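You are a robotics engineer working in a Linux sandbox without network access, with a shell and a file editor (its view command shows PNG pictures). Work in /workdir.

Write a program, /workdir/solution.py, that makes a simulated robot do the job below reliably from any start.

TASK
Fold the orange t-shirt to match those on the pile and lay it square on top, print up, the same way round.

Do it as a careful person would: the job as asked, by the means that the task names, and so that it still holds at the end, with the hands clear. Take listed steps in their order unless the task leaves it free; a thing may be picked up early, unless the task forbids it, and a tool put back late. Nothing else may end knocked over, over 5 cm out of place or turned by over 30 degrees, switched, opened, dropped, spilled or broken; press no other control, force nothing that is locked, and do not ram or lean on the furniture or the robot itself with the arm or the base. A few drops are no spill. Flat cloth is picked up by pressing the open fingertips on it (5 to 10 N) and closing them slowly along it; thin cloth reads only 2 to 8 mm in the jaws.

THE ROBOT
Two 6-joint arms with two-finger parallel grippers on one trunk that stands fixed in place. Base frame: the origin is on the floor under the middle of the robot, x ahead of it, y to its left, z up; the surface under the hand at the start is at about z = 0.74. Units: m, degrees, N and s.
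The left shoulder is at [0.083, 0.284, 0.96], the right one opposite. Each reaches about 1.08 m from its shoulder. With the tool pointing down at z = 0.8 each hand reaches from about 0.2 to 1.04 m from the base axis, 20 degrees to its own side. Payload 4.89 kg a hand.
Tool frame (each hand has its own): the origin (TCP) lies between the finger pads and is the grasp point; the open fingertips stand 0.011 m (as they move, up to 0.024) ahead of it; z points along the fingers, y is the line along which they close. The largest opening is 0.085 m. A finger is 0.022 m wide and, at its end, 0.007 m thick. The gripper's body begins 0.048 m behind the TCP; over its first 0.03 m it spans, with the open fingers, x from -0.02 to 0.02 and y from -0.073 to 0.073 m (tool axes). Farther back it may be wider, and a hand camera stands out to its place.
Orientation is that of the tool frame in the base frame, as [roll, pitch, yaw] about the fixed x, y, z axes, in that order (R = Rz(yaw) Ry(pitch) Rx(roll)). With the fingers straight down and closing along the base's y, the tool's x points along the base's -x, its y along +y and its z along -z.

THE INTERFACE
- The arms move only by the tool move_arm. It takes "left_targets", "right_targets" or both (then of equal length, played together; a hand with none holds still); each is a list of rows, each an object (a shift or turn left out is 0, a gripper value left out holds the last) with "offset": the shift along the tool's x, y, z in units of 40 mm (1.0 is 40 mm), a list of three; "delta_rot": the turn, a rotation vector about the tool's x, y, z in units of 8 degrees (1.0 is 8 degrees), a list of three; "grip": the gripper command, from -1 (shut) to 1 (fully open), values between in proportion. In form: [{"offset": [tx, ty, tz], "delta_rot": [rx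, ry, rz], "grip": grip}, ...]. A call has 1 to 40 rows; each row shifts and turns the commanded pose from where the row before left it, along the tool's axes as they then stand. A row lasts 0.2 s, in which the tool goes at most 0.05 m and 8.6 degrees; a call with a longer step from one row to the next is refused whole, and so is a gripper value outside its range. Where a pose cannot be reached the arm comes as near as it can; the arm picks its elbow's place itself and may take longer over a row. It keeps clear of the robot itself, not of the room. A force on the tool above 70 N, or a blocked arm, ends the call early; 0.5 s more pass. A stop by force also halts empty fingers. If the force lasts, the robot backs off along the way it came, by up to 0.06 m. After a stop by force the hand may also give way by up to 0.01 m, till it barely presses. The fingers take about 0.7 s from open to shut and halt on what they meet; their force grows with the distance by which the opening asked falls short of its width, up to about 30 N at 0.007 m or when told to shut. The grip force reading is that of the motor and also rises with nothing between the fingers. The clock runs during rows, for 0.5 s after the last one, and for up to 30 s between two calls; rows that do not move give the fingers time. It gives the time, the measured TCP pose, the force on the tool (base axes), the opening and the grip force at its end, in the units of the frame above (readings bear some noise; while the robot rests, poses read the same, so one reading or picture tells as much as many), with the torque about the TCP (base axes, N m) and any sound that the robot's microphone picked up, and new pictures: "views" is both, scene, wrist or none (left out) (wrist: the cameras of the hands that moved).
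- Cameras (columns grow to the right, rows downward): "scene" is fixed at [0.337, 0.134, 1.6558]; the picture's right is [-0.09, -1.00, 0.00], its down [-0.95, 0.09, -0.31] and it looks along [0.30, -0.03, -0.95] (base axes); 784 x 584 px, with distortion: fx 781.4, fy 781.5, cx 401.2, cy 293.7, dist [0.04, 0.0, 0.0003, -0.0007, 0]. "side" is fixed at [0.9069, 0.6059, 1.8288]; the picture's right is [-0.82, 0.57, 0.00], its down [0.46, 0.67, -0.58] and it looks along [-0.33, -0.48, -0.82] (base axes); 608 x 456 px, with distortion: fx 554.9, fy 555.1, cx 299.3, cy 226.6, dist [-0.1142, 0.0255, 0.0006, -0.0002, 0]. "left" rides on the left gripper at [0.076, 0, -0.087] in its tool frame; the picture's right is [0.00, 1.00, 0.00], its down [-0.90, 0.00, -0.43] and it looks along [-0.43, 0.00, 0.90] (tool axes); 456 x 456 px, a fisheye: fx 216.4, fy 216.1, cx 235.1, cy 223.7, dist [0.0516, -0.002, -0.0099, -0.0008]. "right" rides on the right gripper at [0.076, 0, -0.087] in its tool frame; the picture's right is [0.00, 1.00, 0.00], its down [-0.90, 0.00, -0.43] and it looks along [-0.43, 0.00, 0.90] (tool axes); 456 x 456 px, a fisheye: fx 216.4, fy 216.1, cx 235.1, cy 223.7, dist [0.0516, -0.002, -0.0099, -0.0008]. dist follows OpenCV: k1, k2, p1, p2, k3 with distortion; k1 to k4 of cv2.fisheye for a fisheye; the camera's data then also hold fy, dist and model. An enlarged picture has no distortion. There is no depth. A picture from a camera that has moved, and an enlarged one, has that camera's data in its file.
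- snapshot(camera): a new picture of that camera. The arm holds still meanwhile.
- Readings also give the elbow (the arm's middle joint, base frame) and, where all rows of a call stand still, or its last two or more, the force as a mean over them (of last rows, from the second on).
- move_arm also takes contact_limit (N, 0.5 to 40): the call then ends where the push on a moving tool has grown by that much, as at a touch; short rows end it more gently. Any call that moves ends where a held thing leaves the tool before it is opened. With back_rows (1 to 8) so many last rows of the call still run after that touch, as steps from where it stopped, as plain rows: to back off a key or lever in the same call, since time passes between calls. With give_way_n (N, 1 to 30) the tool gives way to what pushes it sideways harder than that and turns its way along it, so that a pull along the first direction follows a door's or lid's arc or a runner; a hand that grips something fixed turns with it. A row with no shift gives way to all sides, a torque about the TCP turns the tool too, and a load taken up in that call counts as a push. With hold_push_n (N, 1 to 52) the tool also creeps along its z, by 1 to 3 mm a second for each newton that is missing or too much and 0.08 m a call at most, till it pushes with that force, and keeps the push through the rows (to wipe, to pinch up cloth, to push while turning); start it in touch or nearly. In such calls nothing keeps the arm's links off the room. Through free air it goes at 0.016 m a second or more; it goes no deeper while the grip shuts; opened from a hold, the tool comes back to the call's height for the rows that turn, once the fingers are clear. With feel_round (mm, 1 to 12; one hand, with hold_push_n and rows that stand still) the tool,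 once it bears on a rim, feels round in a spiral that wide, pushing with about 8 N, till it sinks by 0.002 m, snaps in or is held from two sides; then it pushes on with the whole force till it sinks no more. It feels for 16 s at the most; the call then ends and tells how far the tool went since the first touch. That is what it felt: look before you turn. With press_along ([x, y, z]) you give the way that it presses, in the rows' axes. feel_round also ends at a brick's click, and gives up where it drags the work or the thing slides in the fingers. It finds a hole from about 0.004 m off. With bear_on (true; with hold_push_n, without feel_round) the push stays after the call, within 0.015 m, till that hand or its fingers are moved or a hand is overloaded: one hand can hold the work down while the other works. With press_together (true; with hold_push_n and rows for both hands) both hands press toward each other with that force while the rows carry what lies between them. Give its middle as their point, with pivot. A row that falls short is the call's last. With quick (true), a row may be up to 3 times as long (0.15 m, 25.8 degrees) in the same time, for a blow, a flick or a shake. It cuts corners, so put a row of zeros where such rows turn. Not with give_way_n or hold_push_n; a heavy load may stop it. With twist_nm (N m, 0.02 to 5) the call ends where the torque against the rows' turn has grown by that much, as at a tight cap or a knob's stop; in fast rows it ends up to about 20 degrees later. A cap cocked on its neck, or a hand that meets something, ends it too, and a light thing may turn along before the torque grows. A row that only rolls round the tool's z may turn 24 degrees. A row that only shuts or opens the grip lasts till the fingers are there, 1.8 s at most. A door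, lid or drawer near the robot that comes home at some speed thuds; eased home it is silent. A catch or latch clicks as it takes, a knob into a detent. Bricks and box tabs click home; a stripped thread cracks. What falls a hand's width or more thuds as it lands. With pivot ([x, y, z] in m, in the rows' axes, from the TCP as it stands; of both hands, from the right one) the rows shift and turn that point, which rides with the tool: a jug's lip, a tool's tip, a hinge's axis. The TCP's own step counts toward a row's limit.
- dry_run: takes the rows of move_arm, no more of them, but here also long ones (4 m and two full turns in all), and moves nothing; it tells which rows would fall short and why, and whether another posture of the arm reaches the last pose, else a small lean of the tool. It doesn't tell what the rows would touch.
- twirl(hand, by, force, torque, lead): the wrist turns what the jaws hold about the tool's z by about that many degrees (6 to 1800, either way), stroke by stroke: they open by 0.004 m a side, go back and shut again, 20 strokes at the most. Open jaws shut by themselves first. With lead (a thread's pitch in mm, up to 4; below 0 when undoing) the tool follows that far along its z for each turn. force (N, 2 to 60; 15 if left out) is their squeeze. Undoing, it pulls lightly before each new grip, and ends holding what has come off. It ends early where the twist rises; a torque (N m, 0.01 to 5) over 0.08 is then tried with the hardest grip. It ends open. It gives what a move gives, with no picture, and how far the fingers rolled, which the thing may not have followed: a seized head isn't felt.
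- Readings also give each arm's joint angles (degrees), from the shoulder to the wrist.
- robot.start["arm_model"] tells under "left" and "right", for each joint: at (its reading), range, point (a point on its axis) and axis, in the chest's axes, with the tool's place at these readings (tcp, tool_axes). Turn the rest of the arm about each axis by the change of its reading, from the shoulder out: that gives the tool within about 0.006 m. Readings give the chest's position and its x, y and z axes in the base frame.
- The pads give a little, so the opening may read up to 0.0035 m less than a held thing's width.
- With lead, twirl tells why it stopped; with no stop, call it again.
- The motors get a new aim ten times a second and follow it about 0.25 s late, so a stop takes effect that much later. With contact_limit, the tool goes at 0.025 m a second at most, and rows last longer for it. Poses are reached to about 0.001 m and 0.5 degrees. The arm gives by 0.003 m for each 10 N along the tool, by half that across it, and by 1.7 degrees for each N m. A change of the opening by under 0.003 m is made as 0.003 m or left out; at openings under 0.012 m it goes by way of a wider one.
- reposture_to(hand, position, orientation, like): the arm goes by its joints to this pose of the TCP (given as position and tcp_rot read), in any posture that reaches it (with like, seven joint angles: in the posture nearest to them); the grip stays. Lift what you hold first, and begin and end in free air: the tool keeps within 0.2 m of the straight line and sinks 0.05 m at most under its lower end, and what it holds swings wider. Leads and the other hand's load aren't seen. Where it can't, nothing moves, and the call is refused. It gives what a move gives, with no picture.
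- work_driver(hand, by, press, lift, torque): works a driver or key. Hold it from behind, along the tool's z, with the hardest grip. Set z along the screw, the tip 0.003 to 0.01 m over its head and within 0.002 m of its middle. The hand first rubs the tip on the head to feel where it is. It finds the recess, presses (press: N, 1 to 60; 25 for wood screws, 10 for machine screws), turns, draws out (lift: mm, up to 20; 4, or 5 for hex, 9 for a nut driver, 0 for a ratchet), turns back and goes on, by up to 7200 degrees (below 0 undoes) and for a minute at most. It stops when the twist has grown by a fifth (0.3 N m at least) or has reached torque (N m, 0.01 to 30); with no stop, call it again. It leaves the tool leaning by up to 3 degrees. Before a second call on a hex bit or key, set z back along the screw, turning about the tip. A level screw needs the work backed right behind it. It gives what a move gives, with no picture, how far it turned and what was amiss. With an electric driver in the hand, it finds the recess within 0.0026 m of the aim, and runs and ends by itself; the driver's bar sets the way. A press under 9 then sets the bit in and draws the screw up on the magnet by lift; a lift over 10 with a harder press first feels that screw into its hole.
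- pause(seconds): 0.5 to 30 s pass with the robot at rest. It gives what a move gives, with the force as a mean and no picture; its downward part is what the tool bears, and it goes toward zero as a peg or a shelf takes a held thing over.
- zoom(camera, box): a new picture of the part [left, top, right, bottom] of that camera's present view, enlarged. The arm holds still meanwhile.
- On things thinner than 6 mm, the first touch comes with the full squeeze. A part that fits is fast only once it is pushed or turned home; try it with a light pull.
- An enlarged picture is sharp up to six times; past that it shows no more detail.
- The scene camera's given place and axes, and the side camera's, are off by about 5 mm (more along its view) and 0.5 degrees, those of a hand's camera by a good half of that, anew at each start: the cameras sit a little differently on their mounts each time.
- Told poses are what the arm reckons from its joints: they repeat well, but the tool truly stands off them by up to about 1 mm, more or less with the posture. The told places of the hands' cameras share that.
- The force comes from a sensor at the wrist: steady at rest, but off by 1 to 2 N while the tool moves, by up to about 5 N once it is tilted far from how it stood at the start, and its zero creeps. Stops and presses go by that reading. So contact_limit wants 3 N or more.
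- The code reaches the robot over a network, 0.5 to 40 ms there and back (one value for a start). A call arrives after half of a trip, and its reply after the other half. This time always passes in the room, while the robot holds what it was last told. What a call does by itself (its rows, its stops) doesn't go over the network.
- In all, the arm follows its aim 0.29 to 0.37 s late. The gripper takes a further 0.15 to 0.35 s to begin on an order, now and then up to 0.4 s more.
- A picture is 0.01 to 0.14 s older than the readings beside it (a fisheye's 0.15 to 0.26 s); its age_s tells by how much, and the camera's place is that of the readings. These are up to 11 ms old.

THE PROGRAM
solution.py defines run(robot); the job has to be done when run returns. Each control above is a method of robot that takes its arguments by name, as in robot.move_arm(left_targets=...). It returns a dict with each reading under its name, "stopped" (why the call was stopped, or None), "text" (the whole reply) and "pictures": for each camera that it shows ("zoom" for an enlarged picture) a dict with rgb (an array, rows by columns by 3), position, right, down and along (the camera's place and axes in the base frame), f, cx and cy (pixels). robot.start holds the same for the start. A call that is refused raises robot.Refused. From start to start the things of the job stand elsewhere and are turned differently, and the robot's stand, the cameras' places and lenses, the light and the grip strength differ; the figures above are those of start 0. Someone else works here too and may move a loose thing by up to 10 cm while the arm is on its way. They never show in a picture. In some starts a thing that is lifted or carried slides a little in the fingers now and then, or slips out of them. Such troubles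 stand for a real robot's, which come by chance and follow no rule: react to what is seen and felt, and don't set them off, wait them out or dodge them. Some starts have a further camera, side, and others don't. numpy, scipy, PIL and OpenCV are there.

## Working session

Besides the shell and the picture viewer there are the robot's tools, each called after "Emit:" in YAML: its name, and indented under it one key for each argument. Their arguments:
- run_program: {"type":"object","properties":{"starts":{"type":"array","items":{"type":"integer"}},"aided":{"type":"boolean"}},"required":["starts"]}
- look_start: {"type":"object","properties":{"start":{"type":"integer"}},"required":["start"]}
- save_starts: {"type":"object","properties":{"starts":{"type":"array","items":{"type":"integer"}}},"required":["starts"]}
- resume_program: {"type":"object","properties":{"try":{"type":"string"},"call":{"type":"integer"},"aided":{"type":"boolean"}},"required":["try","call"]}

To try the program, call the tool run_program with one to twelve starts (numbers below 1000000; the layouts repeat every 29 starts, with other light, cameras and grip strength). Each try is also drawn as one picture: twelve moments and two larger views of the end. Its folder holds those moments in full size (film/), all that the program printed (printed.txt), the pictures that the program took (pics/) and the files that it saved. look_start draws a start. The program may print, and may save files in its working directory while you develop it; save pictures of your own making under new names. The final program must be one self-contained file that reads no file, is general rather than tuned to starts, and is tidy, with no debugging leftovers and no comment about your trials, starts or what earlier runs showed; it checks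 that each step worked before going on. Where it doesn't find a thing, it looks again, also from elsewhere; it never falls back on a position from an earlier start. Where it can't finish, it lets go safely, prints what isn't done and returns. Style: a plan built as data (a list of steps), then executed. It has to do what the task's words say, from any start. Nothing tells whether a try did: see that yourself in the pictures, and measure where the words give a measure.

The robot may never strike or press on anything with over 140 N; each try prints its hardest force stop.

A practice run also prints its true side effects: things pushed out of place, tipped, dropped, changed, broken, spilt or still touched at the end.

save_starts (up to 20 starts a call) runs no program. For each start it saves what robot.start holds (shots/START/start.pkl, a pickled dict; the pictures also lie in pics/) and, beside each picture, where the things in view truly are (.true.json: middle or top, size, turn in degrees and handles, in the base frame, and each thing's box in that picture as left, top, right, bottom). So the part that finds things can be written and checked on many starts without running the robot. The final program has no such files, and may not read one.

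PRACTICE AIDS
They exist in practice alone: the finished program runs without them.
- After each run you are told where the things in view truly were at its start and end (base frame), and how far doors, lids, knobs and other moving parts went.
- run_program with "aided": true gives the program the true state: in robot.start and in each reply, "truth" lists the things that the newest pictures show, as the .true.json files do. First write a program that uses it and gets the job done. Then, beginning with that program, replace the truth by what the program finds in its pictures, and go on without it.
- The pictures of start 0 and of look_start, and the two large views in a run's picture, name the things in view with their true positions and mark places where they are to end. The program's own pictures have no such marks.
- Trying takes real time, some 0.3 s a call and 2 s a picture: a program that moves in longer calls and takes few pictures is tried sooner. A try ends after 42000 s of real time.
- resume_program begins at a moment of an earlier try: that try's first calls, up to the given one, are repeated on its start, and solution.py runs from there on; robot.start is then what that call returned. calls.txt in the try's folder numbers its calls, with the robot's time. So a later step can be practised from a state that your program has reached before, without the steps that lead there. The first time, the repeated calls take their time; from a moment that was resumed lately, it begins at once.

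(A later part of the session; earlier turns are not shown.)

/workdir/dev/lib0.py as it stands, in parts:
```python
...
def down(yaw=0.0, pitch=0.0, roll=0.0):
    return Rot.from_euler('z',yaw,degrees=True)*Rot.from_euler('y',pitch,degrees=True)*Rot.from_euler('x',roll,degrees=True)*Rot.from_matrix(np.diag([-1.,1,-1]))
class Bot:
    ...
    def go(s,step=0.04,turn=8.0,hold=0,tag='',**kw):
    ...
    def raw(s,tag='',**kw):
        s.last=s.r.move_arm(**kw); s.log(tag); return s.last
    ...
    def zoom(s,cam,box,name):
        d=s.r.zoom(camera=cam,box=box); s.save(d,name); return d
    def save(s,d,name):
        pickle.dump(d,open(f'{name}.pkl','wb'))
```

Emit:
run_program:
  starts: [0]
  aided: true

```text
start 0: the program ran to its end; ended at 21 s after 10 calls; force stops 0; side effects: show tee is still touched; picture: runs/003_start0/film.png
truly, at the start (base frame, m): orange t-shirt middle [0.629, 0.073, 0.766], its own corners (two of the hem, then the upper outer ends) [[0.57, 0.067, 0.746], [0.609, 0.104, 0.742], [0.629, 0.038, 0.741], [0.67, 0.213, 0.747]], the middle of its top edge [0.679, 0.098, 0.742], 21% lying open; folded orange t-shirt middle [0.668, -0.303, 0.792], turned -117.0 degrees; folded orange t-shirt middle [0.674, -0.298, 0.771], turned -116.0 degrees; folded orange t-shirt middle [0.667, -0.3, 0.75], turned -118.0 degrees
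truly, at the end (base frame, m): orange t-shirt middle [0.624, 0.098, 1.223], its own corners (two of the hem, then the upper outer ends) [[0.576, 0.096, 1.2], [0.603, 0.135, 1.146], [0.623, 0.061, 1.058], [0.562, 0.136, 1.126]], the middle of its top edge [0.668, 0.112, 1.126], 12% lying open; folded orange t-shirt middle [0.668, -0.303, 0.792], turned -117.0 degrees; folded orange t-shirt middle [0.674, -0.298, 0.771], turned -116.0 degrees; folded orange t-shirt middle [0.667, -0.3, 0.75], turned -118.0 degrees
0.073, 0.757], 'corners': [[0.75, 0.072, 0.746], [0.658, 0.219, 0.748], [0.499, 0.071, 0.745], [0.596, -0.051, 0.777]], 'top_z': 0.802, 'own_corners': [[0.568, 0.067, 0.746], [0.612, 0.1, 0.741], [0.629, 0.038, 0.741], [0.668, 0.213, 0.748]], 'lies_open': 0.2, 'neck': [0.68, 0.099, 0.741]}
[ 312.3] t=12.9  stop=None
     left [0.6319, 0.098, 0.7771] [-179.3, 0.3, -180.0] F [-1.0, -2.2, 15.7] w 0.01 29.0
     right [0.4493, -0.4996, 1.0997] [179.8, 0.3, 179.8] F [0.6, 0.1, 0.1] w 0.0852 0.0
     truth {'name': 'orange t-shirt', 'centre': [0.629, 0.087, 0.757], 'corners': [[0.755, 0.08, 0.745], [0.653, 0.236, 0.748], [0.498, 0.091, 0.747], [0.61, -0.008, 0.799]], 'top_z': 0.812, 'own_corners': [[0.565, 0.083, 0.746], [0.611, 0.117, 0.741], [0.629, 0.055, 0.741], [0.664, 0.23, 0.748]], 'lies_open': 0.2, 'neck': [0.689, 0.116, 0.741]}
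[ 414.6] t=15.5  stop=None
     left [0.6294, 0.0995, 1.0935] [179.8, -0.1, -180.0] F [-0.6, 0.4, -0.5] w 0.0092 26.4
     right [0.4496, -0.4994, 1.0996] [179.8, 0.3, 179.8] F [0.6, 0.7, 0.1] w 0.0852 0.0
     truth {'name': 'orange t-shirt', 'centre': [0.624, 0.1, 0.986], 'corners': [[0.732, 0.083, 0.907], [0.653, 0.168, 1.049], [0.53, 0.126, 0.988], [0.531, 0.049, 1.014]], 'top_z': 1.107, 'own_corners': [[0.576, 0.097, 0.963], [0.602, 0.137, 0.908], [0.625, 0.067, 0.82], [0.561, 0.138, 0.888]], 'lies_open': 0.12, 'neck': [0.669, 0.116, 0.889]}
[ 482.1] t=17.8  stop=None
     left [0.6288, 0.0985, 1.3311] [179.9, 0.0, -180.0] F [0.1, -0.3, -0.4] w 0.0092 26.9
     right [0.4496, -0.4996, 1.0996] [179.8, 0.3, 179.8] F [0.9, 0.2, 0.4] w 0.0852 0.0
     truth {'name': 'orange t-shirt', 'centre': [0.625, 0.098, 1.223], 'corners': [[0.729, 0.07, 1.143], [0.653, 0.167, 1.286], [0.535, 0.136, 1.223], [0.53, 0.051, 1.252]], 'top_z': 1.345, 'own_corners': [[0.576, 0.096, 1.2], [0.605, 0.134, 1.145], [0.63, 0.065, 1.057], [0.565, 0.135, 1.124]], 'lies_open': 0.12, 'neck': [0.671, 0.113, 1.127]}
[ 577.6] t=21.3  stop=None
     left [0.6292, 0.0986, 1.3311] [179.9, 0.1, -180.0] F [-0.1, 0.2, 0.3] w 0.0092 26.8
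     right [0.551, -0.3501, 1.0997] [179.9, 69.9, -90.3] F [-2.3, 1.4, 2.7] w 0.0852 0.2
     truth {'name': 'orange t-shirt', 'centre': [0.624, 0.098, 1.223], 'corners': [[0.731, 0.078, 1.144], [0.653, 0.167, 1.286], [0.53, 0.125, 1.226], [0.607, 0.018, 1.204]], 'top_z': 1.345, 'own_corners': [[0.576, 0.096, 1.2], [0.603, 0.135, 1.146], [0.623, 0.061, 1.058], [0.562, 0.136, 1.126]], 'lies_open': 0.12, 'neck': [0.667, 0.112, 1.126]}
```

```bash
cd /workdir; ls -la runs/003_start0 runs/003_start0/*/; cat runs/003_start0/calls.txt | cut -c1-200; grep -v truth runs/003_start0/printed.txt | cut -c1-700
```

```text
runs/003_start0:
total 3488
drwxr-xr-x 4 agent agent    4096 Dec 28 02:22 .
drwxr-xr-x 3 agent agent    4096 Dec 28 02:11 ..
-rw-r--r-- 1 agent agent     163 Jan  1  1970 calls.txt
drwxr-xr-x 2 agent agent    4096 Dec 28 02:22 film
-rw-r--r-- 1 agent agent  904881 Jan  1  1970 film.png
drwxr-xr-x 2 agent agent    4096 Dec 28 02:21 pics
-rw-r--r-- 1 agent agent    5916 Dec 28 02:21 printed.txt
-rw-r--r-- 1 agent agent    3443 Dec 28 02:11 solution.py
-rw-r--r-- 1 agent agent 1377448 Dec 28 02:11 z1.pkl
-rw-r--r-- 1 agent agent  625336 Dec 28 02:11 z2.pkl
-rw-r--r-- 1 agent agent  625336 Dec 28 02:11 z3.pkl

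runs/003_start0/film/:
total 2444
drwxr-xr-x 2 agent agent   4096 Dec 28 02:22 .
drwxr-xr-x 4 agent agent   4096 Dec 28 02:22 ..
-rw-r--r-- 1 agent agent 211702 Jan  1  1970 00_0s.png
-rw-r--r-- 1 agent agent 212774 Jan  1  1970 01_2s.png
-rw-r--r-- 1 agent agent 212774 Jan  1  1970 02_2s.png
-rw-r--r-- 1 agent agent 208358 Jan  1  1970 03_9s.png
-rw-r--r-- 1 agent agent 207173 Jan  1  1970 04_13s.png
-rw-r--r-- 1 agent agent 207173 Jan  1  1970 05_13s.png
-rw-r--r-- 1 agent agent 204601 Jan  1  1970 06_16s.png
-rw-r--r-- 1 agent agent 204601 Jan  1  1970 07_16s.png
-rw-r--r-- 1 agent agent 202385 Jan  1  1970 08_18s.png
-rw-r--r-- 1 agent agent 202510 Jan  1  1970 09_21s.png
-rw-r--r-- 1 agent agent 202510 Jan  1  1970 10_21s.png
-rw-r--r-- 1 agent agent 202510 Jan  1  1970 11_21s.png

runs/003_start0/pics/:
total 7448
drwxr-xr-x 2 agent agent   4096 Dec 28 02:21 .
drwxr-xr-x 4 agent agent   4096 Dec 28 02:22 ..
-rw-r--r-- 1 agent agent    273 Jan  1  1970 000_left.json
-rw-r--r-- 1 agent agent 255760 Jan  1  1970 000_left.png
-rw-r--r-- 1 agent agent    269 Jan  1  1970 000_right.json
-rw-r--r-- 1 agent agent 238603 Jan  1  1970 000_right.png
-rw-r--r-- 1 agent agent    269 Jan  1  1970 000_scene.json
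-rw-r--r-- 1 agent agent 550223 Jan  1  1970 000_scene.png
-rw-r--r-- 1 agent agent    277 Jan  1  1970 000_side.json
-rw-r--r-- 1 agent agent 436833 Jan  1  1970 000_side.png
-rw-r--r-- 1 agent agent    197 Jan  1  1970 001_zoom.json
-rw-r--r-- 1 agent agent 545307 Jan  1  1970 001_zoom.png
-rw-r--r-- 1 agent agent    271 Jan  1  1970 002_left.json
-rw-r--r-- 1 agent agent 254527 Jan  1  1970 002_left.png
-rw-r--r-- 1 agent agent    267 Jan  1  1970 002_right.json
-rw-r--r-- 1 agent agent 233597 Jan  1  1970 002_right.png
-rw-r--r-- 1 agent agent    269 Jan  1  1970 002_scene.json
-rw-r--r-- 1 agent agent 550767 Jan  1  1970 002_scene.png
-rw-r--r-- 1 agent agent    197 Jan  1  1970 003_zoom.json
-rw-r--r-- 1 agent agent 220321 Jan  1  1970 003_zoom.png
-rw-r--r-- 1 agent agent    192 Jan  1  1970 004_zoom.json
-rw-r--r-- 1 agent agent 240132 Jan  1  1970 004_zoom.png
-rw-r--r-- 1 agent agent    273 Jan  1  1970 006_left.json
-rw-r--r-- 1 agent agent 244871 Jan  1  1970 006_left.png
-rw-r--r-- 1 agent agent    269 Jan  1  1970 006_scene.json
-rw-r--r-- 1 agent agent 543694 Jan  1  1970 006_scene.png
-rw-r--r-- 1 agent agent    274 Jan  1  1970 007_left.json
-rw-r--r-- 1 agent agent 245451 Jan  1  1970 007_left.png
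-rw-r--r-- 1 agent agent    269 Jan  1  1970 007_scene.json
-rw-r--r-- 1 agent agent 542394 Jan  1  1970 007_scene.png
-rw-r--r-- 1 agent agent    270 Jan  1  1970 008_left.json
-rw-r--r-- 1 agent agent 257821 Jan  1  1970 008_left.png
-rw-r--r-- 1 agent agent    269 Jan  1  1970 008_scene.json
-rw-r--r-- 1 agent agent 541853 Jan  1  1970 008_scene.png
-rw-r--r-- 1 agent agent    271 Jan  1  1970 009_left.json
-rw-r--r-- 1 agent agent 268715 Jan  1  1970 009_left.png
-rw-r--r-- 1 agent agent    269 Jan  1  1970 009_scene.json
-rw-r--r-- 1 agent agent 535727 Jan  1  1970 009_scene.png
-rw-r--r-- 1 agent agent    272 Jan  1  1970 010_right.json
-rw-r--r-- 1 agent agent 254507 Jan  1  1970 010_right.png
-rw-r--r-- 1 agent agent    269 Jan  1  1970 010_scene.json
-rw-r--r-- 1 agent agent 536437 Jan  1  1970 010_scene.png
1 0.1 s zoom
2 2.5 s move_arm
3 2.5 s zoom
4 2.6 s zoom
5 4.7 s move_arm
6 8.7 s move_arm
7 12.9 s move_arm
8 15.5 s move_arm
9 17.8 s move_arm
10 21.3 s move_arm
[{'name': 'orange t-shirt', 'centre': [0.629, 0.073, 0.766], 'corners': [[0.749, 0.074, 0.743], [0.659, 0.22, 0.748], [0.5, 0.076, 0.745], [0.598, -0.057, 0.77]], 'top_z': 0.82, 'own_corners': [[0.57, 0.067, 0.746], [0.609, 0.104, 0.742], [0.629, 0.038, 0.741], [0.67, 0.213, 0.747]], 'lies_open': 0.21, 'neck': [0.679, 0.098, 0.742]}, {'name': 'folded orange t-shirt', 'centre': [0.668, -0.303, 0.792], 'size': [0.215, 0.244, 0.021], 'yaw': -117.0, 'tilt': 0, 'foot_top_z': [0.781, 0.802]}, {'name': 'folded orange t-shirt', 'centre': [0.674, -0.298, 0.771], 'size': [0.215, 0.244, 0.021], 'yaw': -116.0, 'tilt': 0, 'foot_top_z': [0.759, 0.783]}, {'name': 'folded orange t-shirt', 'centre': [0.667, 
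[   8.9] t=2.5  stop=None
     left [0.6292, 0.0997, 0.9497] [179.8, -0.1, 179.9] F [-1.0, 0.3, 0.9] w 0.0852 0.2
     right [0.5995, -0.2999, 1.0997] [-179.9, 24.9, -179.8] F [-0.2, -1.0, -1.2] w 0.0852 0.1
time: 2.5
left_position: [0.6292, 0.0997, 0.9497]
left_tcp_rot: [179.8, -0.1, 179.9]
left_wrist_force: [-1.0, 0.3, 0.9]
left_ft_torque: [-0.06, -0.13, 0.01]
left_gripper_width: 0.0852
left_grasp_force: 0.2
left_joint angles: [17.5, 24.9, 0.0, 88.0, 112.8, 90.1, 17.4]
left_elbow: [0.2292, 0.3589, 1.3449]
right_position: [0.5995, -0.2999, 1.0997]
right_tcp_rot: [-179.9, 24.9, -179.8]
right_wrist_force: [-0.2, -1.0, -1.2]
right_ft_torque: [0.11, -0.09, 0.02]
right_gripper_width: 0.0852
right_grasp_force: 0.1
right_joint angles: [-1.8, -4.6, 0.0, 110.4, 130.7, 89.2, -1.9]
right_elbow: [0.0259, -0.412, 1.384]
left joints allow a turn about the tool's z of: [190.0, -150.0]
right joints allow a turn about the tool's z of: [170.0, -170.0]
chest position: [0.0001, -0.0003, 0.9602]
chest axes: [[1.0, -0.0002, 0.0], [0.0002, 1.0, 0.0001], [0.0, -0.0001, 1.0]]
[  15.0] t=4.7  stop=None
     left [0.63, 0.0998, 0.8507] [180.0, -0.1, 179.9] F [-0.2, -0.2, 0.4] w 0.0852 0.0
     right [0.4501, -0.4988, 1.0995] [179.6, 0.4, 179.9] F [0.7, 0.3, -0.2] w 0.0852 0.1
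[ 112.9] t=8.7  stop=None
     left [0.6306, 0.0994, 0.7719] [-179.7, 0.0, 179.9] F [-0.4, -0.8, 5.1] w 0.0857 0.0
     right [0.45, -0.4988, 1.0994] [179.8, 0.3, 179.8] F [0.5, 0.1, -0.1] w 0.0852 0.0
[ 312.3] t=12.9  stop=None
     left [0.6319, 0.098, 0.7771] [-179.3, 0.3, -180.0] F [-1.0, -2.2, 15.7] w 0.01 29.0
     right [0.4493, -0.4996, 1.0997] [179.8, 0.3, 179.8] F [0.6, 0.1, 0.1] w 0.0852 0.0
[ 414.6] t=15.5  stop=None
     left [0.6294, 0.0995, 1.0935] [179.8, -0.1, -180.0] F [-0.6, 0.4, -0.5] w 0.0092 26.4
     right [0.4496, -0.4994, 1.0996] [179.8, 0.3, 179.8] F [0.6, 0.7, 0.1] w 0.0852 0.0
[ 482.1] t=17.8  stop=None
     left [0.6288, 0.0985, 1.3311] [179.9, 0.0, -180.0] F [0.1, -0.3, -0.4] w 0.0092 26.9
     right [0.4496, -0.4996, 1.0996] [179.8, 0.3, 179.8] F [0.9, 0.2, 0.4] w 0.0852 0.0
[ 577.6] t=21.3  stop=None
     left [0.6292, 0.0986, 1.3311] [179.9, 0.1, -180.0] F [-0.1, 0.2, 0.3] w 0.0092 26.8
     right [0.551, -0.3501, 1.0997] [179.9, 69.9, -90.3] F [-2.3, 1.4, 2.7] w 0.0852 0.2
```

View /workdir/runs/003_start0/film.png

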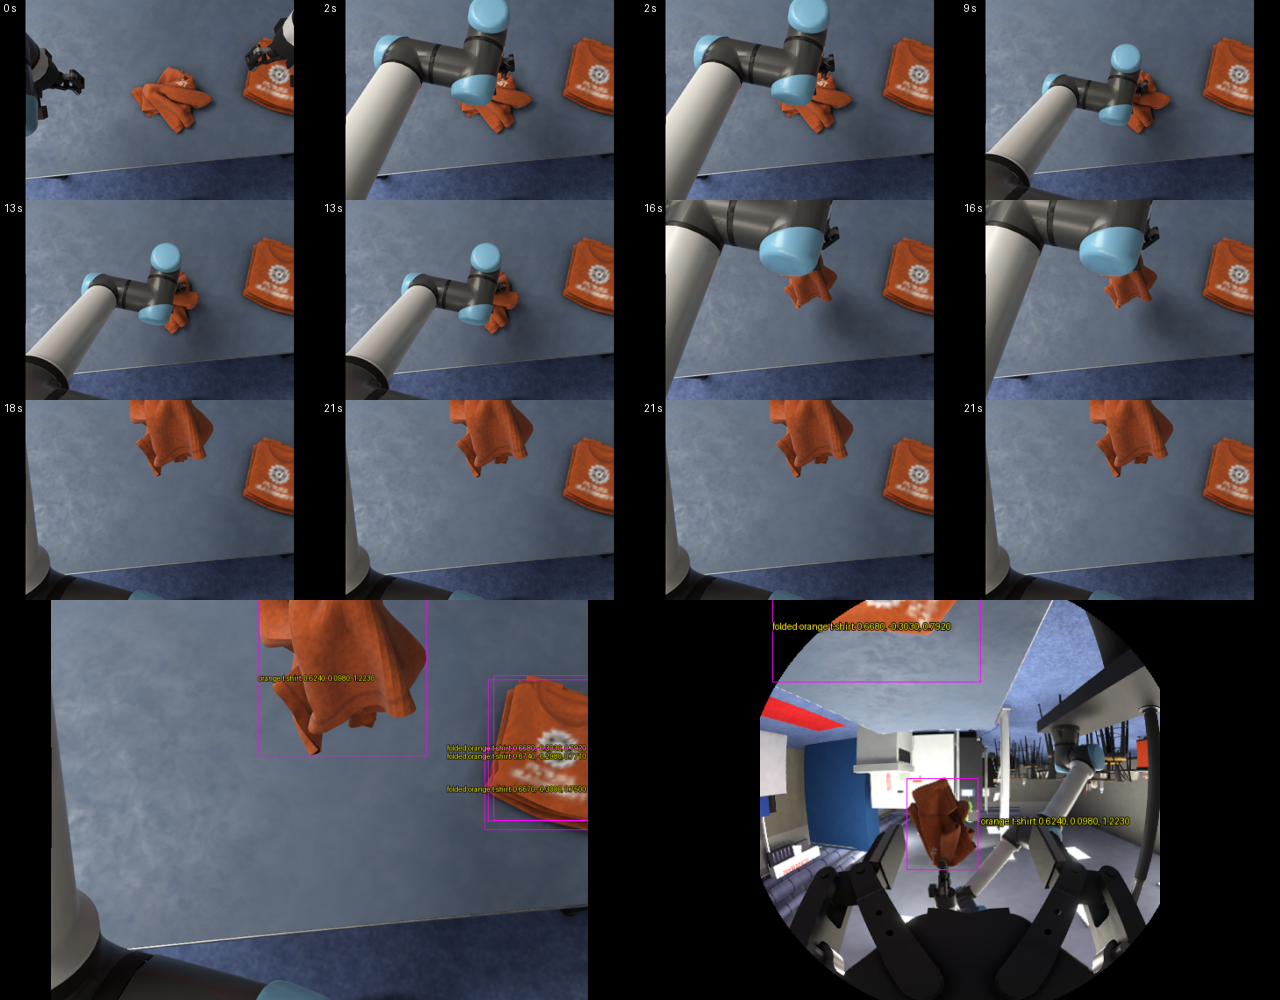

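View /workdir/runs/003_start0/pics/001_zoom.png

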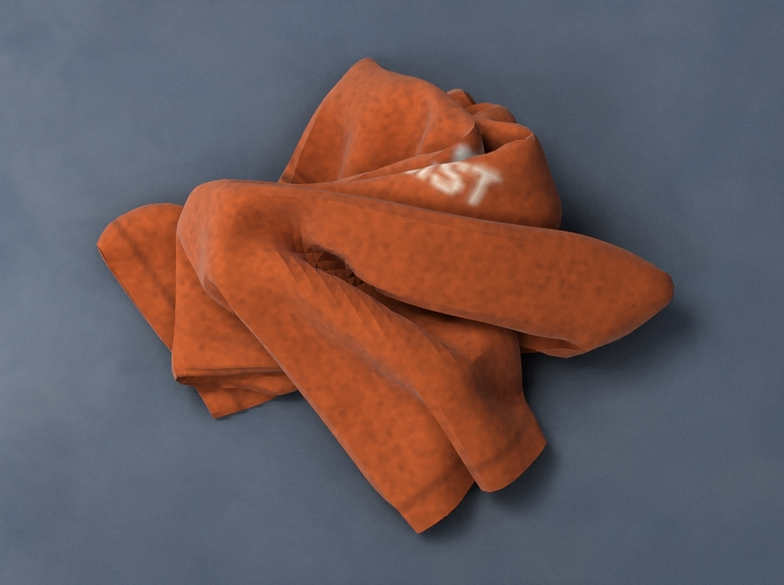

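View /workdir/runs/003_start0/pics/003_zoom.png

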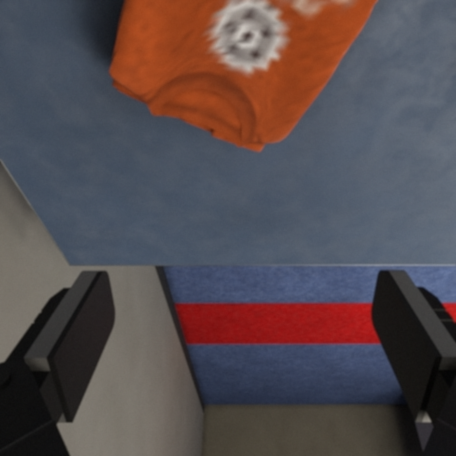

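```bash
cd /workdir; cat > dev/e2.py <<'E'
def tee(d): 
    return [t for t in d['truth'] if t['name']=='orange t-shirt'][0]
def ext(w): return 0.024-(0.0568-np.sqrt(0.057**2-(w/2-0.005)**2))
def gcmd(w): return w/0.0425-1
def run(robot):
    print('wall',time.time())
    b=Bot(robot); T=tee(robot.start)
    P=[t for t in robot.start['truth'] if t['name'].startswith('folded')][0]
    c=np.array(T['centre']); pc=np.array(P['centre'])
    var=int(round(abs(robot.start['pictures']['scene']['position'][0])*1e4))%6
    print('variant',var)
    b.go(left=([0.55,0.35,1.30],down(0)),right=([0.55,-0.35,1.30],down(0)),views='both'); b.save(b.last,'survey')
    ph='left' if pc[1]>0 else 'right'; oh='right' if ph=='left' else 'left'
    b.go(**{ph:([pc[0]+0.076,pc[1],1.10],down(0))},views='wrist'); b.save(b.last,'pile')
    b.zoom(ph,[135,25,335,225],'pilezoom')
    b.go(**{ph:([0.55,np.sign(pc[1])*0.45,1.15],down(0))})
    u=(c-pc)[:2]; u/=np.linalg.norm(u)
    s=c[:2]+u*0.27
    if var<2:
      for w in (0.085,0.06,0.04,0.02,0.0):
        b.go(**{oh:([s[0],s[1],0.78],down(0),gcmd(w))},hold=2)
        b.go(**{oh:([s[0],s[1],0.74],down(0))},contact_limit=5,tag='touch')
        print(robot.pause(seconds=0.5)['text'][:520])
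      b.go(**{oh:([s[0],s[1],0.9],down(0))})
    k=np.array(T['own_corners'][3]); d=(c-k)[:2]; d/=np.linalg.norm(d); k=k[:2]+d*0.012
    ang=np.degrees(np.arctan2(d[1],d[0]))-90
    ang=(ang+90)%180-90
    w=[0.04,0.04,0.03,0.05,0.04,0.025][var]
    h=oh
    b.go(**{h:([k[0],k[1],0.88],down(ang),gcmd(w))})
    b.go(**{h:([k[0],k[1],0.80],down(ang))},views='wrist')
    print('wall',time.time())
    z=0.74+ext(w)
    z0=np.array([0,0,0.])
    if var in (0,3):
        b.go(**{h:([k[0],k[1],z+0.003],down(ang))},step=0.02)
        b.raw(**{h+'_targets':[{'grip':g} for g in np.linspace(gcmd(w),-1,5)]},hold_push_n=7,tag='holdpush')
    elif var in (1,2):
        b.go(**{h:([k[0],k[1],z-0.001],down(ang))},step=0.02)
        b.raw(**{h+'_targets':[{'grip':-1}]},tag='plain')
    else:
        b.go(**{h:([k[0],k[1],z],down(ang))},step=0.02)
        b.raw(**{h+'_targets':[{'grip':g,'offset':[0,0,-0.01]} for g in list(np.linspace(gcmd(w),-1,5)[1:])+[-1,-1]]},tag='moving')
    b.go(**{h:([k[0],k[1],0.90],down(ang))},views='both')
    b.zoom(h,[165,200,305,340],'held')
    print('wall',time.time())
E
cat dev/lib0.py dev/e2.py > solution.py; python3 -c "
import pickle
for s in range(29):
    d=pickle.load(open(f'shots/{s}/start.pkl','rb')); print(s,int(round(abs(d['pictures']['scene']['position'][0])*1e4))%6,end='; ')
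"
```

```text
0 4; 1 4; 2 0; 3 0; 4 1; 5 1; 6 1; 7 2; 8 0; 9 2; 10 1; 11 2; 12 2; 13 2; 14 3; 15 1; 16 4; 17 1; 18 1; 19 4; 20 2; 21 0; 22 0; 23 1; 24 5; 25 3; 26 4; 27 3; 28 2; 
```

Emit:
run_program:
  starts: [0,1,2,4,7,13,14,21,24,27,6,28]
  aided: true

```text
start 0: the program ran to its end; ended at 22 s after 10 calls; force stops 0; side effects: show tee is still touched; picture: runs/004_start0/film.png
truly, at the start (base frame, m): orange t-shirt middle [0.629, 0.073, 0.766], its own corners (two of the hem, then the upper outer ends) [[0.57, 0.067, 0.746], [0.609, 0.104, 0.742], [0.629, 0.038, 0.741], [0.67, 0.213, 0.747]], the middle of its top edge [0.679, 0.098, 0.742], 21% lying open; folded orange t-shirt middle [0.668, -0.303, 0.792], turned -117.0 degrees; folded orange t-shirt middle [0.674, -0.298, 0.771], turned -116.0 degrees; folded orange t-shirt middle [0.667, -0.3, 0.75], turned -118.0 degrees
truly, at the end (base frame, m): orange t-shirt middle [0.633, 0.085, 0.775], its own corners (two of the hem, then the upper outer ends) [[0.571, 0.072, 0.745], [0.607, 0.105, 0.742], [0.629, 0.04, 0.741], [0.662, 0.203, 0.877]], the middle of its top edge [0.682, 0.106, 0.742], 23% lying open; folded orange t-shirt middle [0.668, -0.303, 0.792], turned -117.0 degrees; folded orange t-shirt middle [0.674, -0.298, 0.771], turned -116.0 degrees; folded orange t-shirt middle [0.667, -0.3, 0.75], turned -118.0 degrees
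22, 0.748], [0.5, 0.076, 0.745], [0.598, -0.057, 0.77]], 'top_z': 0.82, 'own_corners': [[0.57, 0.067, 0.746], [0.609, 0.104, 0.742], [0.629, 0.038, 0.741], [0.67, 0.213, 0.747]], 'lies_open': 0.21, 'neck': [0.679, 0.098, 0.742]}
[  33.8] t=11.6  stop=None
     left [0.6664, 0.2015, 0.7999] [179.9, 0.0, 163.5] F [0.1, 1.1, 0.5] w 0.0399 0.0
     right [0.5497, -0.4494, 1.1492] [180.0, 0.0, -179.9] F [-0.2, 0.9, -0.8] w 0.0852 0.0
     truth {'name': 'orange t-shirt', 'centre': [0.629, 0.073, 0.766], 'corners': [[0.749, 0.074, 0.743], [0.659, 0.219, 0.748], [0.5, 0.076, 0.745], [0.598, -0.057, 0.769]], 'top_z': 0.82, 'own_corners': [[0.57, 0.067, 0.746], [0.609, 0.104, 0.742], [0.629, 0.038, 0.741], [0.669, 0.213, 0.747]], 'lies_open': 0.2, 'neck': [0.679, 0.098, 0.742]}
wall 1798424786.0873377
[  57.9] t=12.8  stop=None
     left [0.6667, 0.2015, 0.7653] [-179.9, 0.2, 163.5] F [-1.6, 0.5, 7.9] w 0.0405 1.0
     right [0.5496, -0.4494, 1.1493] [180.0, 0.0, -179.9] F [-0.1, 1.1, -1.0] w 0.0852 0.1
     truth {'name': 'orange t-shirt', 'centre': [0.629, 0.073, 0.765], 'corners': [[0.749, 0.074, 0.743], [0.657, 0.215, 0.75], [0.5, 0.075, 0.745], [0.598, -0.056, 0.772]], 'top_z': 0.82, 'own_corners': [[0.57, 0.067, 0.746], [0.609, 0.104, 0.742], [0.629, 0.038, 0.741], [0.668, 0.211, 0.747]], 'lies_open': 0.2, 'neck': [0.679, 0.098, 0.742]}
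[ 405.0] t=20.5 moving stop=None
     left [0.667, 0.2008, 0.7672] [-179.6, 0.2, 163.7] F [0.3, -0.3, 6.2] w 0.0024 16.1
     right [0.5496, -0.4494, 1.1492] [180.0, 0.0, -179.9] F [-0.5, 0.8, -0.3] w 0.0852 0.1
     truth {'name': 'orange t-shirt', 'centre': [0.632, 0.079, 0.765], 'corners': [[0.755, 0.077, 0.747], [0.648, 0.215, 0.742], [0.5, 0.075, 0.745], [0.595, -0.051, 0.777]], 'top_z': 0.819, 'own_corners': [[0.571, 0.072, 0.745], [0.607, 0.105, 0.742], [0.629, 0.04, 0.741], [0.663, 0.203, 0.747]], 'lies_open': 0.21, 'neck': [0.684, 0.102, 0.742]}
[ 465.8] t=22.0  stop=None
     left [0.6667, 0.2009, 0.8972] [180.0, -0.1, 163.7] F [-0.3, -0.1, -0.1] w 0.0024 16.3
     right [0.5497, -0.4493, 1.1492] [180.0, 0.0, -179.9] F [-0.1, 1.0, 0.0] w 0.0852 0.1
     truth {'name': 'orange t-shirt', 'centre': [0.633, 0.085, 0.775], 'corners': [[0.756, 0.091, 0.749], [0.629, 0.235, 0.793], [0.498, 0.073, 0.745], [0.607, -0.053, 0.773]], 'top_z': 0.889, 'own_corners': [[0.571, 0.072, 0.745], [0.607, 0.105, 0.742], [0.629, 0.04, 0.741], [0.662, 0.203, 0.877]], 'lies_open': 0.23, 'neck': [0.682, 0.106, 0.742]}
wall 1798425221.4539912

start 1: the program ran to its end; ended at 21 s after 10 calls; force stops 0; side effects: show tee is still touched; picture: runs/004_start1/film.png
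truly, at the start (base frame, m): orange t-shirt middle [0.744, 0.036, 0.766], its own corners (two of the hem, then the upper outer ends) [[0.796, 0.067, 0.746], [0.776, 0.017, 0.742], [0.73, 0.068, 0.741], [0.766, -0.108, 0.747]], the middle of its top edge [0.71, -0.007, 0.742], 20% lying open; folded orange t-shirt middle [0.693, 0.375, 0.792], turned 119.0 degrees; folded orange t-shirt middle [0.692, 0.369, 0.771], turned 120.0 degrees; folded orange t-shirt middle [0.693, 0.377, 0.75], turned 118.0 degrees
truly, at the end (base frame, m): orange t-shirt middle [0.746, 0.021, 0.775], its own corners (two of the hem, then the upper outer ends) [[0.797, 0.057, 0.745], [0.778, 0.015, 0.742], [0.731, 0.064, 0.741], [0.769, -0.096, 0.878]], the middle of its top edge [0.708, -0.019, 0.742], 22% lying open; folded orange t-shirt middle [0.693, 0.375, 0.792], turned 119.0 degrees; folded orange t-shirt middle [0.692, 0.369, 0.771], turned 120.0 degrees; folded orange t-shirt middle [0.693, 0.377, 0.75], turned 118.0 degrees
7, 0.745], [0.719, 0.168, 0.77]], 'top_z': 0.82, 'own_corners': [[0.796, 0.067, 0.746], [0.776, 0.017, 0.742], [0.73, 0.068, 0.741], [0.766, -0.108, 0.747]], 'lies_open': 0.2, 'neck': [0.71, -0.007, 0.742]}
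[  39.1] t=11.2  stop=None
     left [0.5505, 0.4498, 1.1503] [-180.0, 0.0, 180.0] F [-0.1, -0.1, 0.3] w 0.0851 0.0
     right [0.7647, -0.097, 0.8003] [-179.7, 0.2, -171.0] F [-0.3, -0.6, -0.2] w 0.04 0.1
     truth {'name': 'orange t-shirt', 'centre': [0.744, 0.036, 0.766], 'corners': [[0.635, -0.014, 0.743], [0.778, -0.109, 0.748], [0.863, 0.087, 0.745], [0.719, 0.168, 0.769]], 'top_z': 0.82, 'own_corners': [[0.796, 0.067, 0.746], [0.776, 0.017, 0.742], [0.73, 0.068, 0.741], [0.766, -0.108, 0.747]], 'lies_open': 0.2, 'neck': [0.71, -0.007, 0.742]}
wall 1798424814.6697934
[  72.2] t=12.3  stop=None
     left [0.5502, 0.4499, 1.1504] [-180.0, 0.0, -179.9] F [-0.5, -0.2, -0.3] w 0.0851 0.1
     right [0.7641, -0.0956, 0.7653] [179.6, -0.1, -171.5] F [-1.6, -0.8, 8.4] w 0.0408 0.6
     truth {'name': 'orange t-shirt', 'centre': [0.744, 0.036, 0.765], 'corners': [[0.635, -0.014, 0.743], [0.779, -0.104, 0.751], [0.863, 0.087, 0.745], [0.72, 0.167, 0.772]], 'top_z': 0.821, 'own_corners': [[0.796, 0.066, 0.746], [0.776, 0.017, 0.742], [0.73, 0.068, 0.741], [0.767, -0.105, 0.748]], 'lies_open': 0.2, 'neck': [0.71, -0.007, 0.742]}
[ 418.9] t=19.7 moving stop=None
     left [0.5502, 0.4499, 1.1504] [-180.0, 0.0, -179.9] F [-0.7, -0.5, 0.2] w 0.0851 0.0
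     right [0.7646, -0.0951, 0.7672] [179.5, 0.2, -171.4] F [0.3, 1.1, 7.1] w 0.0029 6.1
     truth {'name': 'orange t-shirt', 'centre': [0.745, 0.027, 0.765], 'corners': [[0.63, -0.014, 0.742], [0.788, -0.099, 0.742], [0.864, 0.081, 0.745], [0.727, 0.159, 0.78]], 'top_z': 0.819, 'own_corners': [[0.797, 0.057, 0.746], [0.777, 0.015, 0.742], [0.731, 0.064, 0.741], [0.77, -0.094, 0.747]], 'lies_open': 0.2, 'neck': [0.705, -0.016, 0.742]}
[ 472.2] t=21.2  stop=None
     left [0.5504, 0.4498, 1.1503] [-180.0, 0.0, 180.0] F [-0.1, -0.3, 0.7] w 0.0851 0.1
     right [0.7638, -0.0964, 0.8976] [179.9, -0.2, -171.5] F [-0.5, -0.3, -0.7] w 0.0029 6.4
     truth {'name': 'orange t-shirt', 'centre': [0.746, 0.021, 0.775], 'corners': [[0.636, -0.035, 0.749], [0.812, -0.115, 0.794], [0.865, 0.084, 0.745], [0.715, 0.157, 0.775]], 'top_z': 0.889, 'own_corners': [[0.797, 0.057, 0.745], [0.778, 0.015, 0.742], [0.731, 0.064, 0.741], [0.769, -0.096, 0.878]], 'lies_open': 0.22, 'neck': [0.708, -0.019, 0.742]}
wall 1798425250.9496677

start 2: the program ran to its end; ended at 46 s after 26 calls; force stops 0; side effects: show tee is still touched; picture: runs/004_start2/film.png
truly, at the start (base frame, m): orange t-shirt middle [0.691, -0.075, 0.766], its own corners (two of the hem, then the upper outer ends) [[0.631, -0.078, 0.746], [0.672, -0.043, 0.742], [0.688, -0.11, 0.741], [0.739, 0.063, 0.747]], the middle of its top edge [0.742, -0.053, 0.742], 20% lying open; folded orange t-shirt middle [0.795, -0.507, 0.792], turned -95.0 degrees; folded orange t-shirt middle [0.799, -0.505, 0.771], turned -94.0 degrees; folded orange t-shirt middle [0.793, -0.513, 0.75], turned -97.0 degrees
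truly, at the end (base frame, m): orange t-shirt middle [0.695, -0.064, 0.775], its own corners (two of the hem, then the upper outer ends) [[0.633, -0.073, 0.745], [0.67, -0.042, 0.742], [0.689, -0.108, 0.741], [0.729, 0.054, 0.876]], the middle of its top edge [0.745, -0.045, 0.742], 23% lying open; folded orange t-shirt middle [0.795, -0.507, 0.792], turned -95.0 degrees
[0.652, -0.203, 0.77]], 'top_z': 0.82, 'own_corners': [[0.631, -0.078, 0.746], [0.672, -0.043, 0.742], [0.688, -0.11, 0.741], [0.739, 0.063, 0.747]], 'lies_open': 0.2, 'neck': [0.742, -0.053, 0.742]}
[ 101.3] t=36.5  stop=None
     left [0.7359, 0.0516, 0.8002] [-179.7, -0.2, 160.6] F [0.0, -0.2, 0.8] w 0.04 0.1
     right [0.5496, -0.4501, 1.1502] [-180.0, 0.0, 180.0] F [-0.3, -0.2, 0.6] w 0.0852 0.0
     truth {'name': 'orange t-shirt', 'centre': [0.691, -0.075, 0.766], 'corners': [[0.811, -0.082, 0.743], [0.729, 0.069, 0.748], [0.562, -0.064, 0.745], [0.652, -0.203, 0.769]], 'top_z': 0.82, 'own_corners': [[0.631, -0.078, 0.746], [0.672, -0.043, 0.742], [0.688, -0.11, 0.741], [0.739, 0.063, 0.747]], 'lies_open': 0.2, 'neck': [0.742, -0.053, 0.742]}
wall 1798424853.669353
[ 147.7] t=37.6  stop=None
     left [0.7352, 0.0515, 0.7664] [-179.9, 0.3, 161.0] F [0.6, -0.5, 3.1] w 0.04 0.2
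     right [0.5496, -0.4501, 1.1502] [-180.0, 0.0, 180.0] F [-0.4, -0.4, 0.5] w 0.0852 0.1
     truth {'name': 'orange t-shirt', 'centre': [0.691, -0.075, 0.765], 'corners': [[0.811, -0.082, 0.743], [0.726, 0.066, 0.749], [0.562, -0.065, 0.745], [0.651, -0.202, 0.773]], 'top_z': 0.821, 'own_corners': [[0.631, -0.078, 0.746], [0.672, -0.043, 0.742], [0.688, -0.11, 0.741], [0.736, 0.061, 0.746]], 'lies_open': 0.2, 'neck': [0.742, -0.053, 0.742]}
[ 489.4] t=44.9 holdpush stop=None
     left [0.7354, 0.0507, 0.7673] [-179.7, 0.2, 160.8] F [-1.5, -0.4, 7.1] w 0.0029 7.2
     right [0.5494, -0.4501, 1.1503] [-180.0, 0.0, 180.0] F [-0.7, 0.0, 0.6] w 0.0852 0.2
     truth {'name': 'orange t-shirt', 'centre': [0.693, -0.07, 0.765], 'corners': [[0.816, -0.078, 0.747], [0.716, 0.066, 0.742], [0.561, -0.065, 0.745], [0.65, -0.196, 0.776]], 'top_z': 0.819, 'own_corners': [[0.633, -0.073, 0.745], [0.67, -0.042, 0.742], [0.689, -0.108, 0.741], [0.731, 0.053, 0.746]], 'lies_open': 0.21, 'neck': [0.747, -0.049, 0.742]}
[ 536.6] t=46.4  stop=None
     left [0.7339, 0.0517, 0.8972] [179.8, 0.2, 160.8] F [-0.2, -0.4, -0.1] w 0.0024 6.0
     right [0.5496, -0.4501, 1.1502] [-180.0, 0.0, 180.0] F [0.1, -0.6, 0.1] w 0.0852 0.1
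     truth {'name': 'orange t-shirt', 'centre': [0.695, -0.064, 0.775], 'corners': [[0.818, -0.064, 0.75], [0.696, 0.086, 0.793], [0.561, -0.067, 0.745], [0.662, -0.2, 0.772]], 'top_z': 0.889, 'own_corners': [[0.633, -0.073, 0.745], [0.67, -0.042, 0.742], [0.689, -0.108, 0.741], [0.729, 0.054, 0.876]], 'lies_open': 0.23, 'neck': [0.745, -0.045, 0.742]}
wall 1798425291.9080312

start 4: the program ran to its end; ended at 38 s after 26 calls; force stops 0; side effects: show tee is still touched; picture: runs/004_start4/film.png
truly, at the start (base frame, m): orange t-shirt middle [0.617, 0.024, 0.766], its own corners (two of the hem, then the upper outer ends) [[0.562, 0.0, 0.746], [0.588, 0.047, 0.742], [0.627, -0.009, 0.741], [0.614, 0.17, 0.747]], the middle of its top edge [0.657, 0.063, 0.742], 20% lying open; folded orange t-shirt middle [0.536, -0.309, 0.792], turned -78.0 degrees; folded orange t-shirt middle [0.542, -0.297, 0.771], turned -77.0 degrees; folded orange t-shirt middle [0.538, -0.305, 0.75], turned -79.0 degrees
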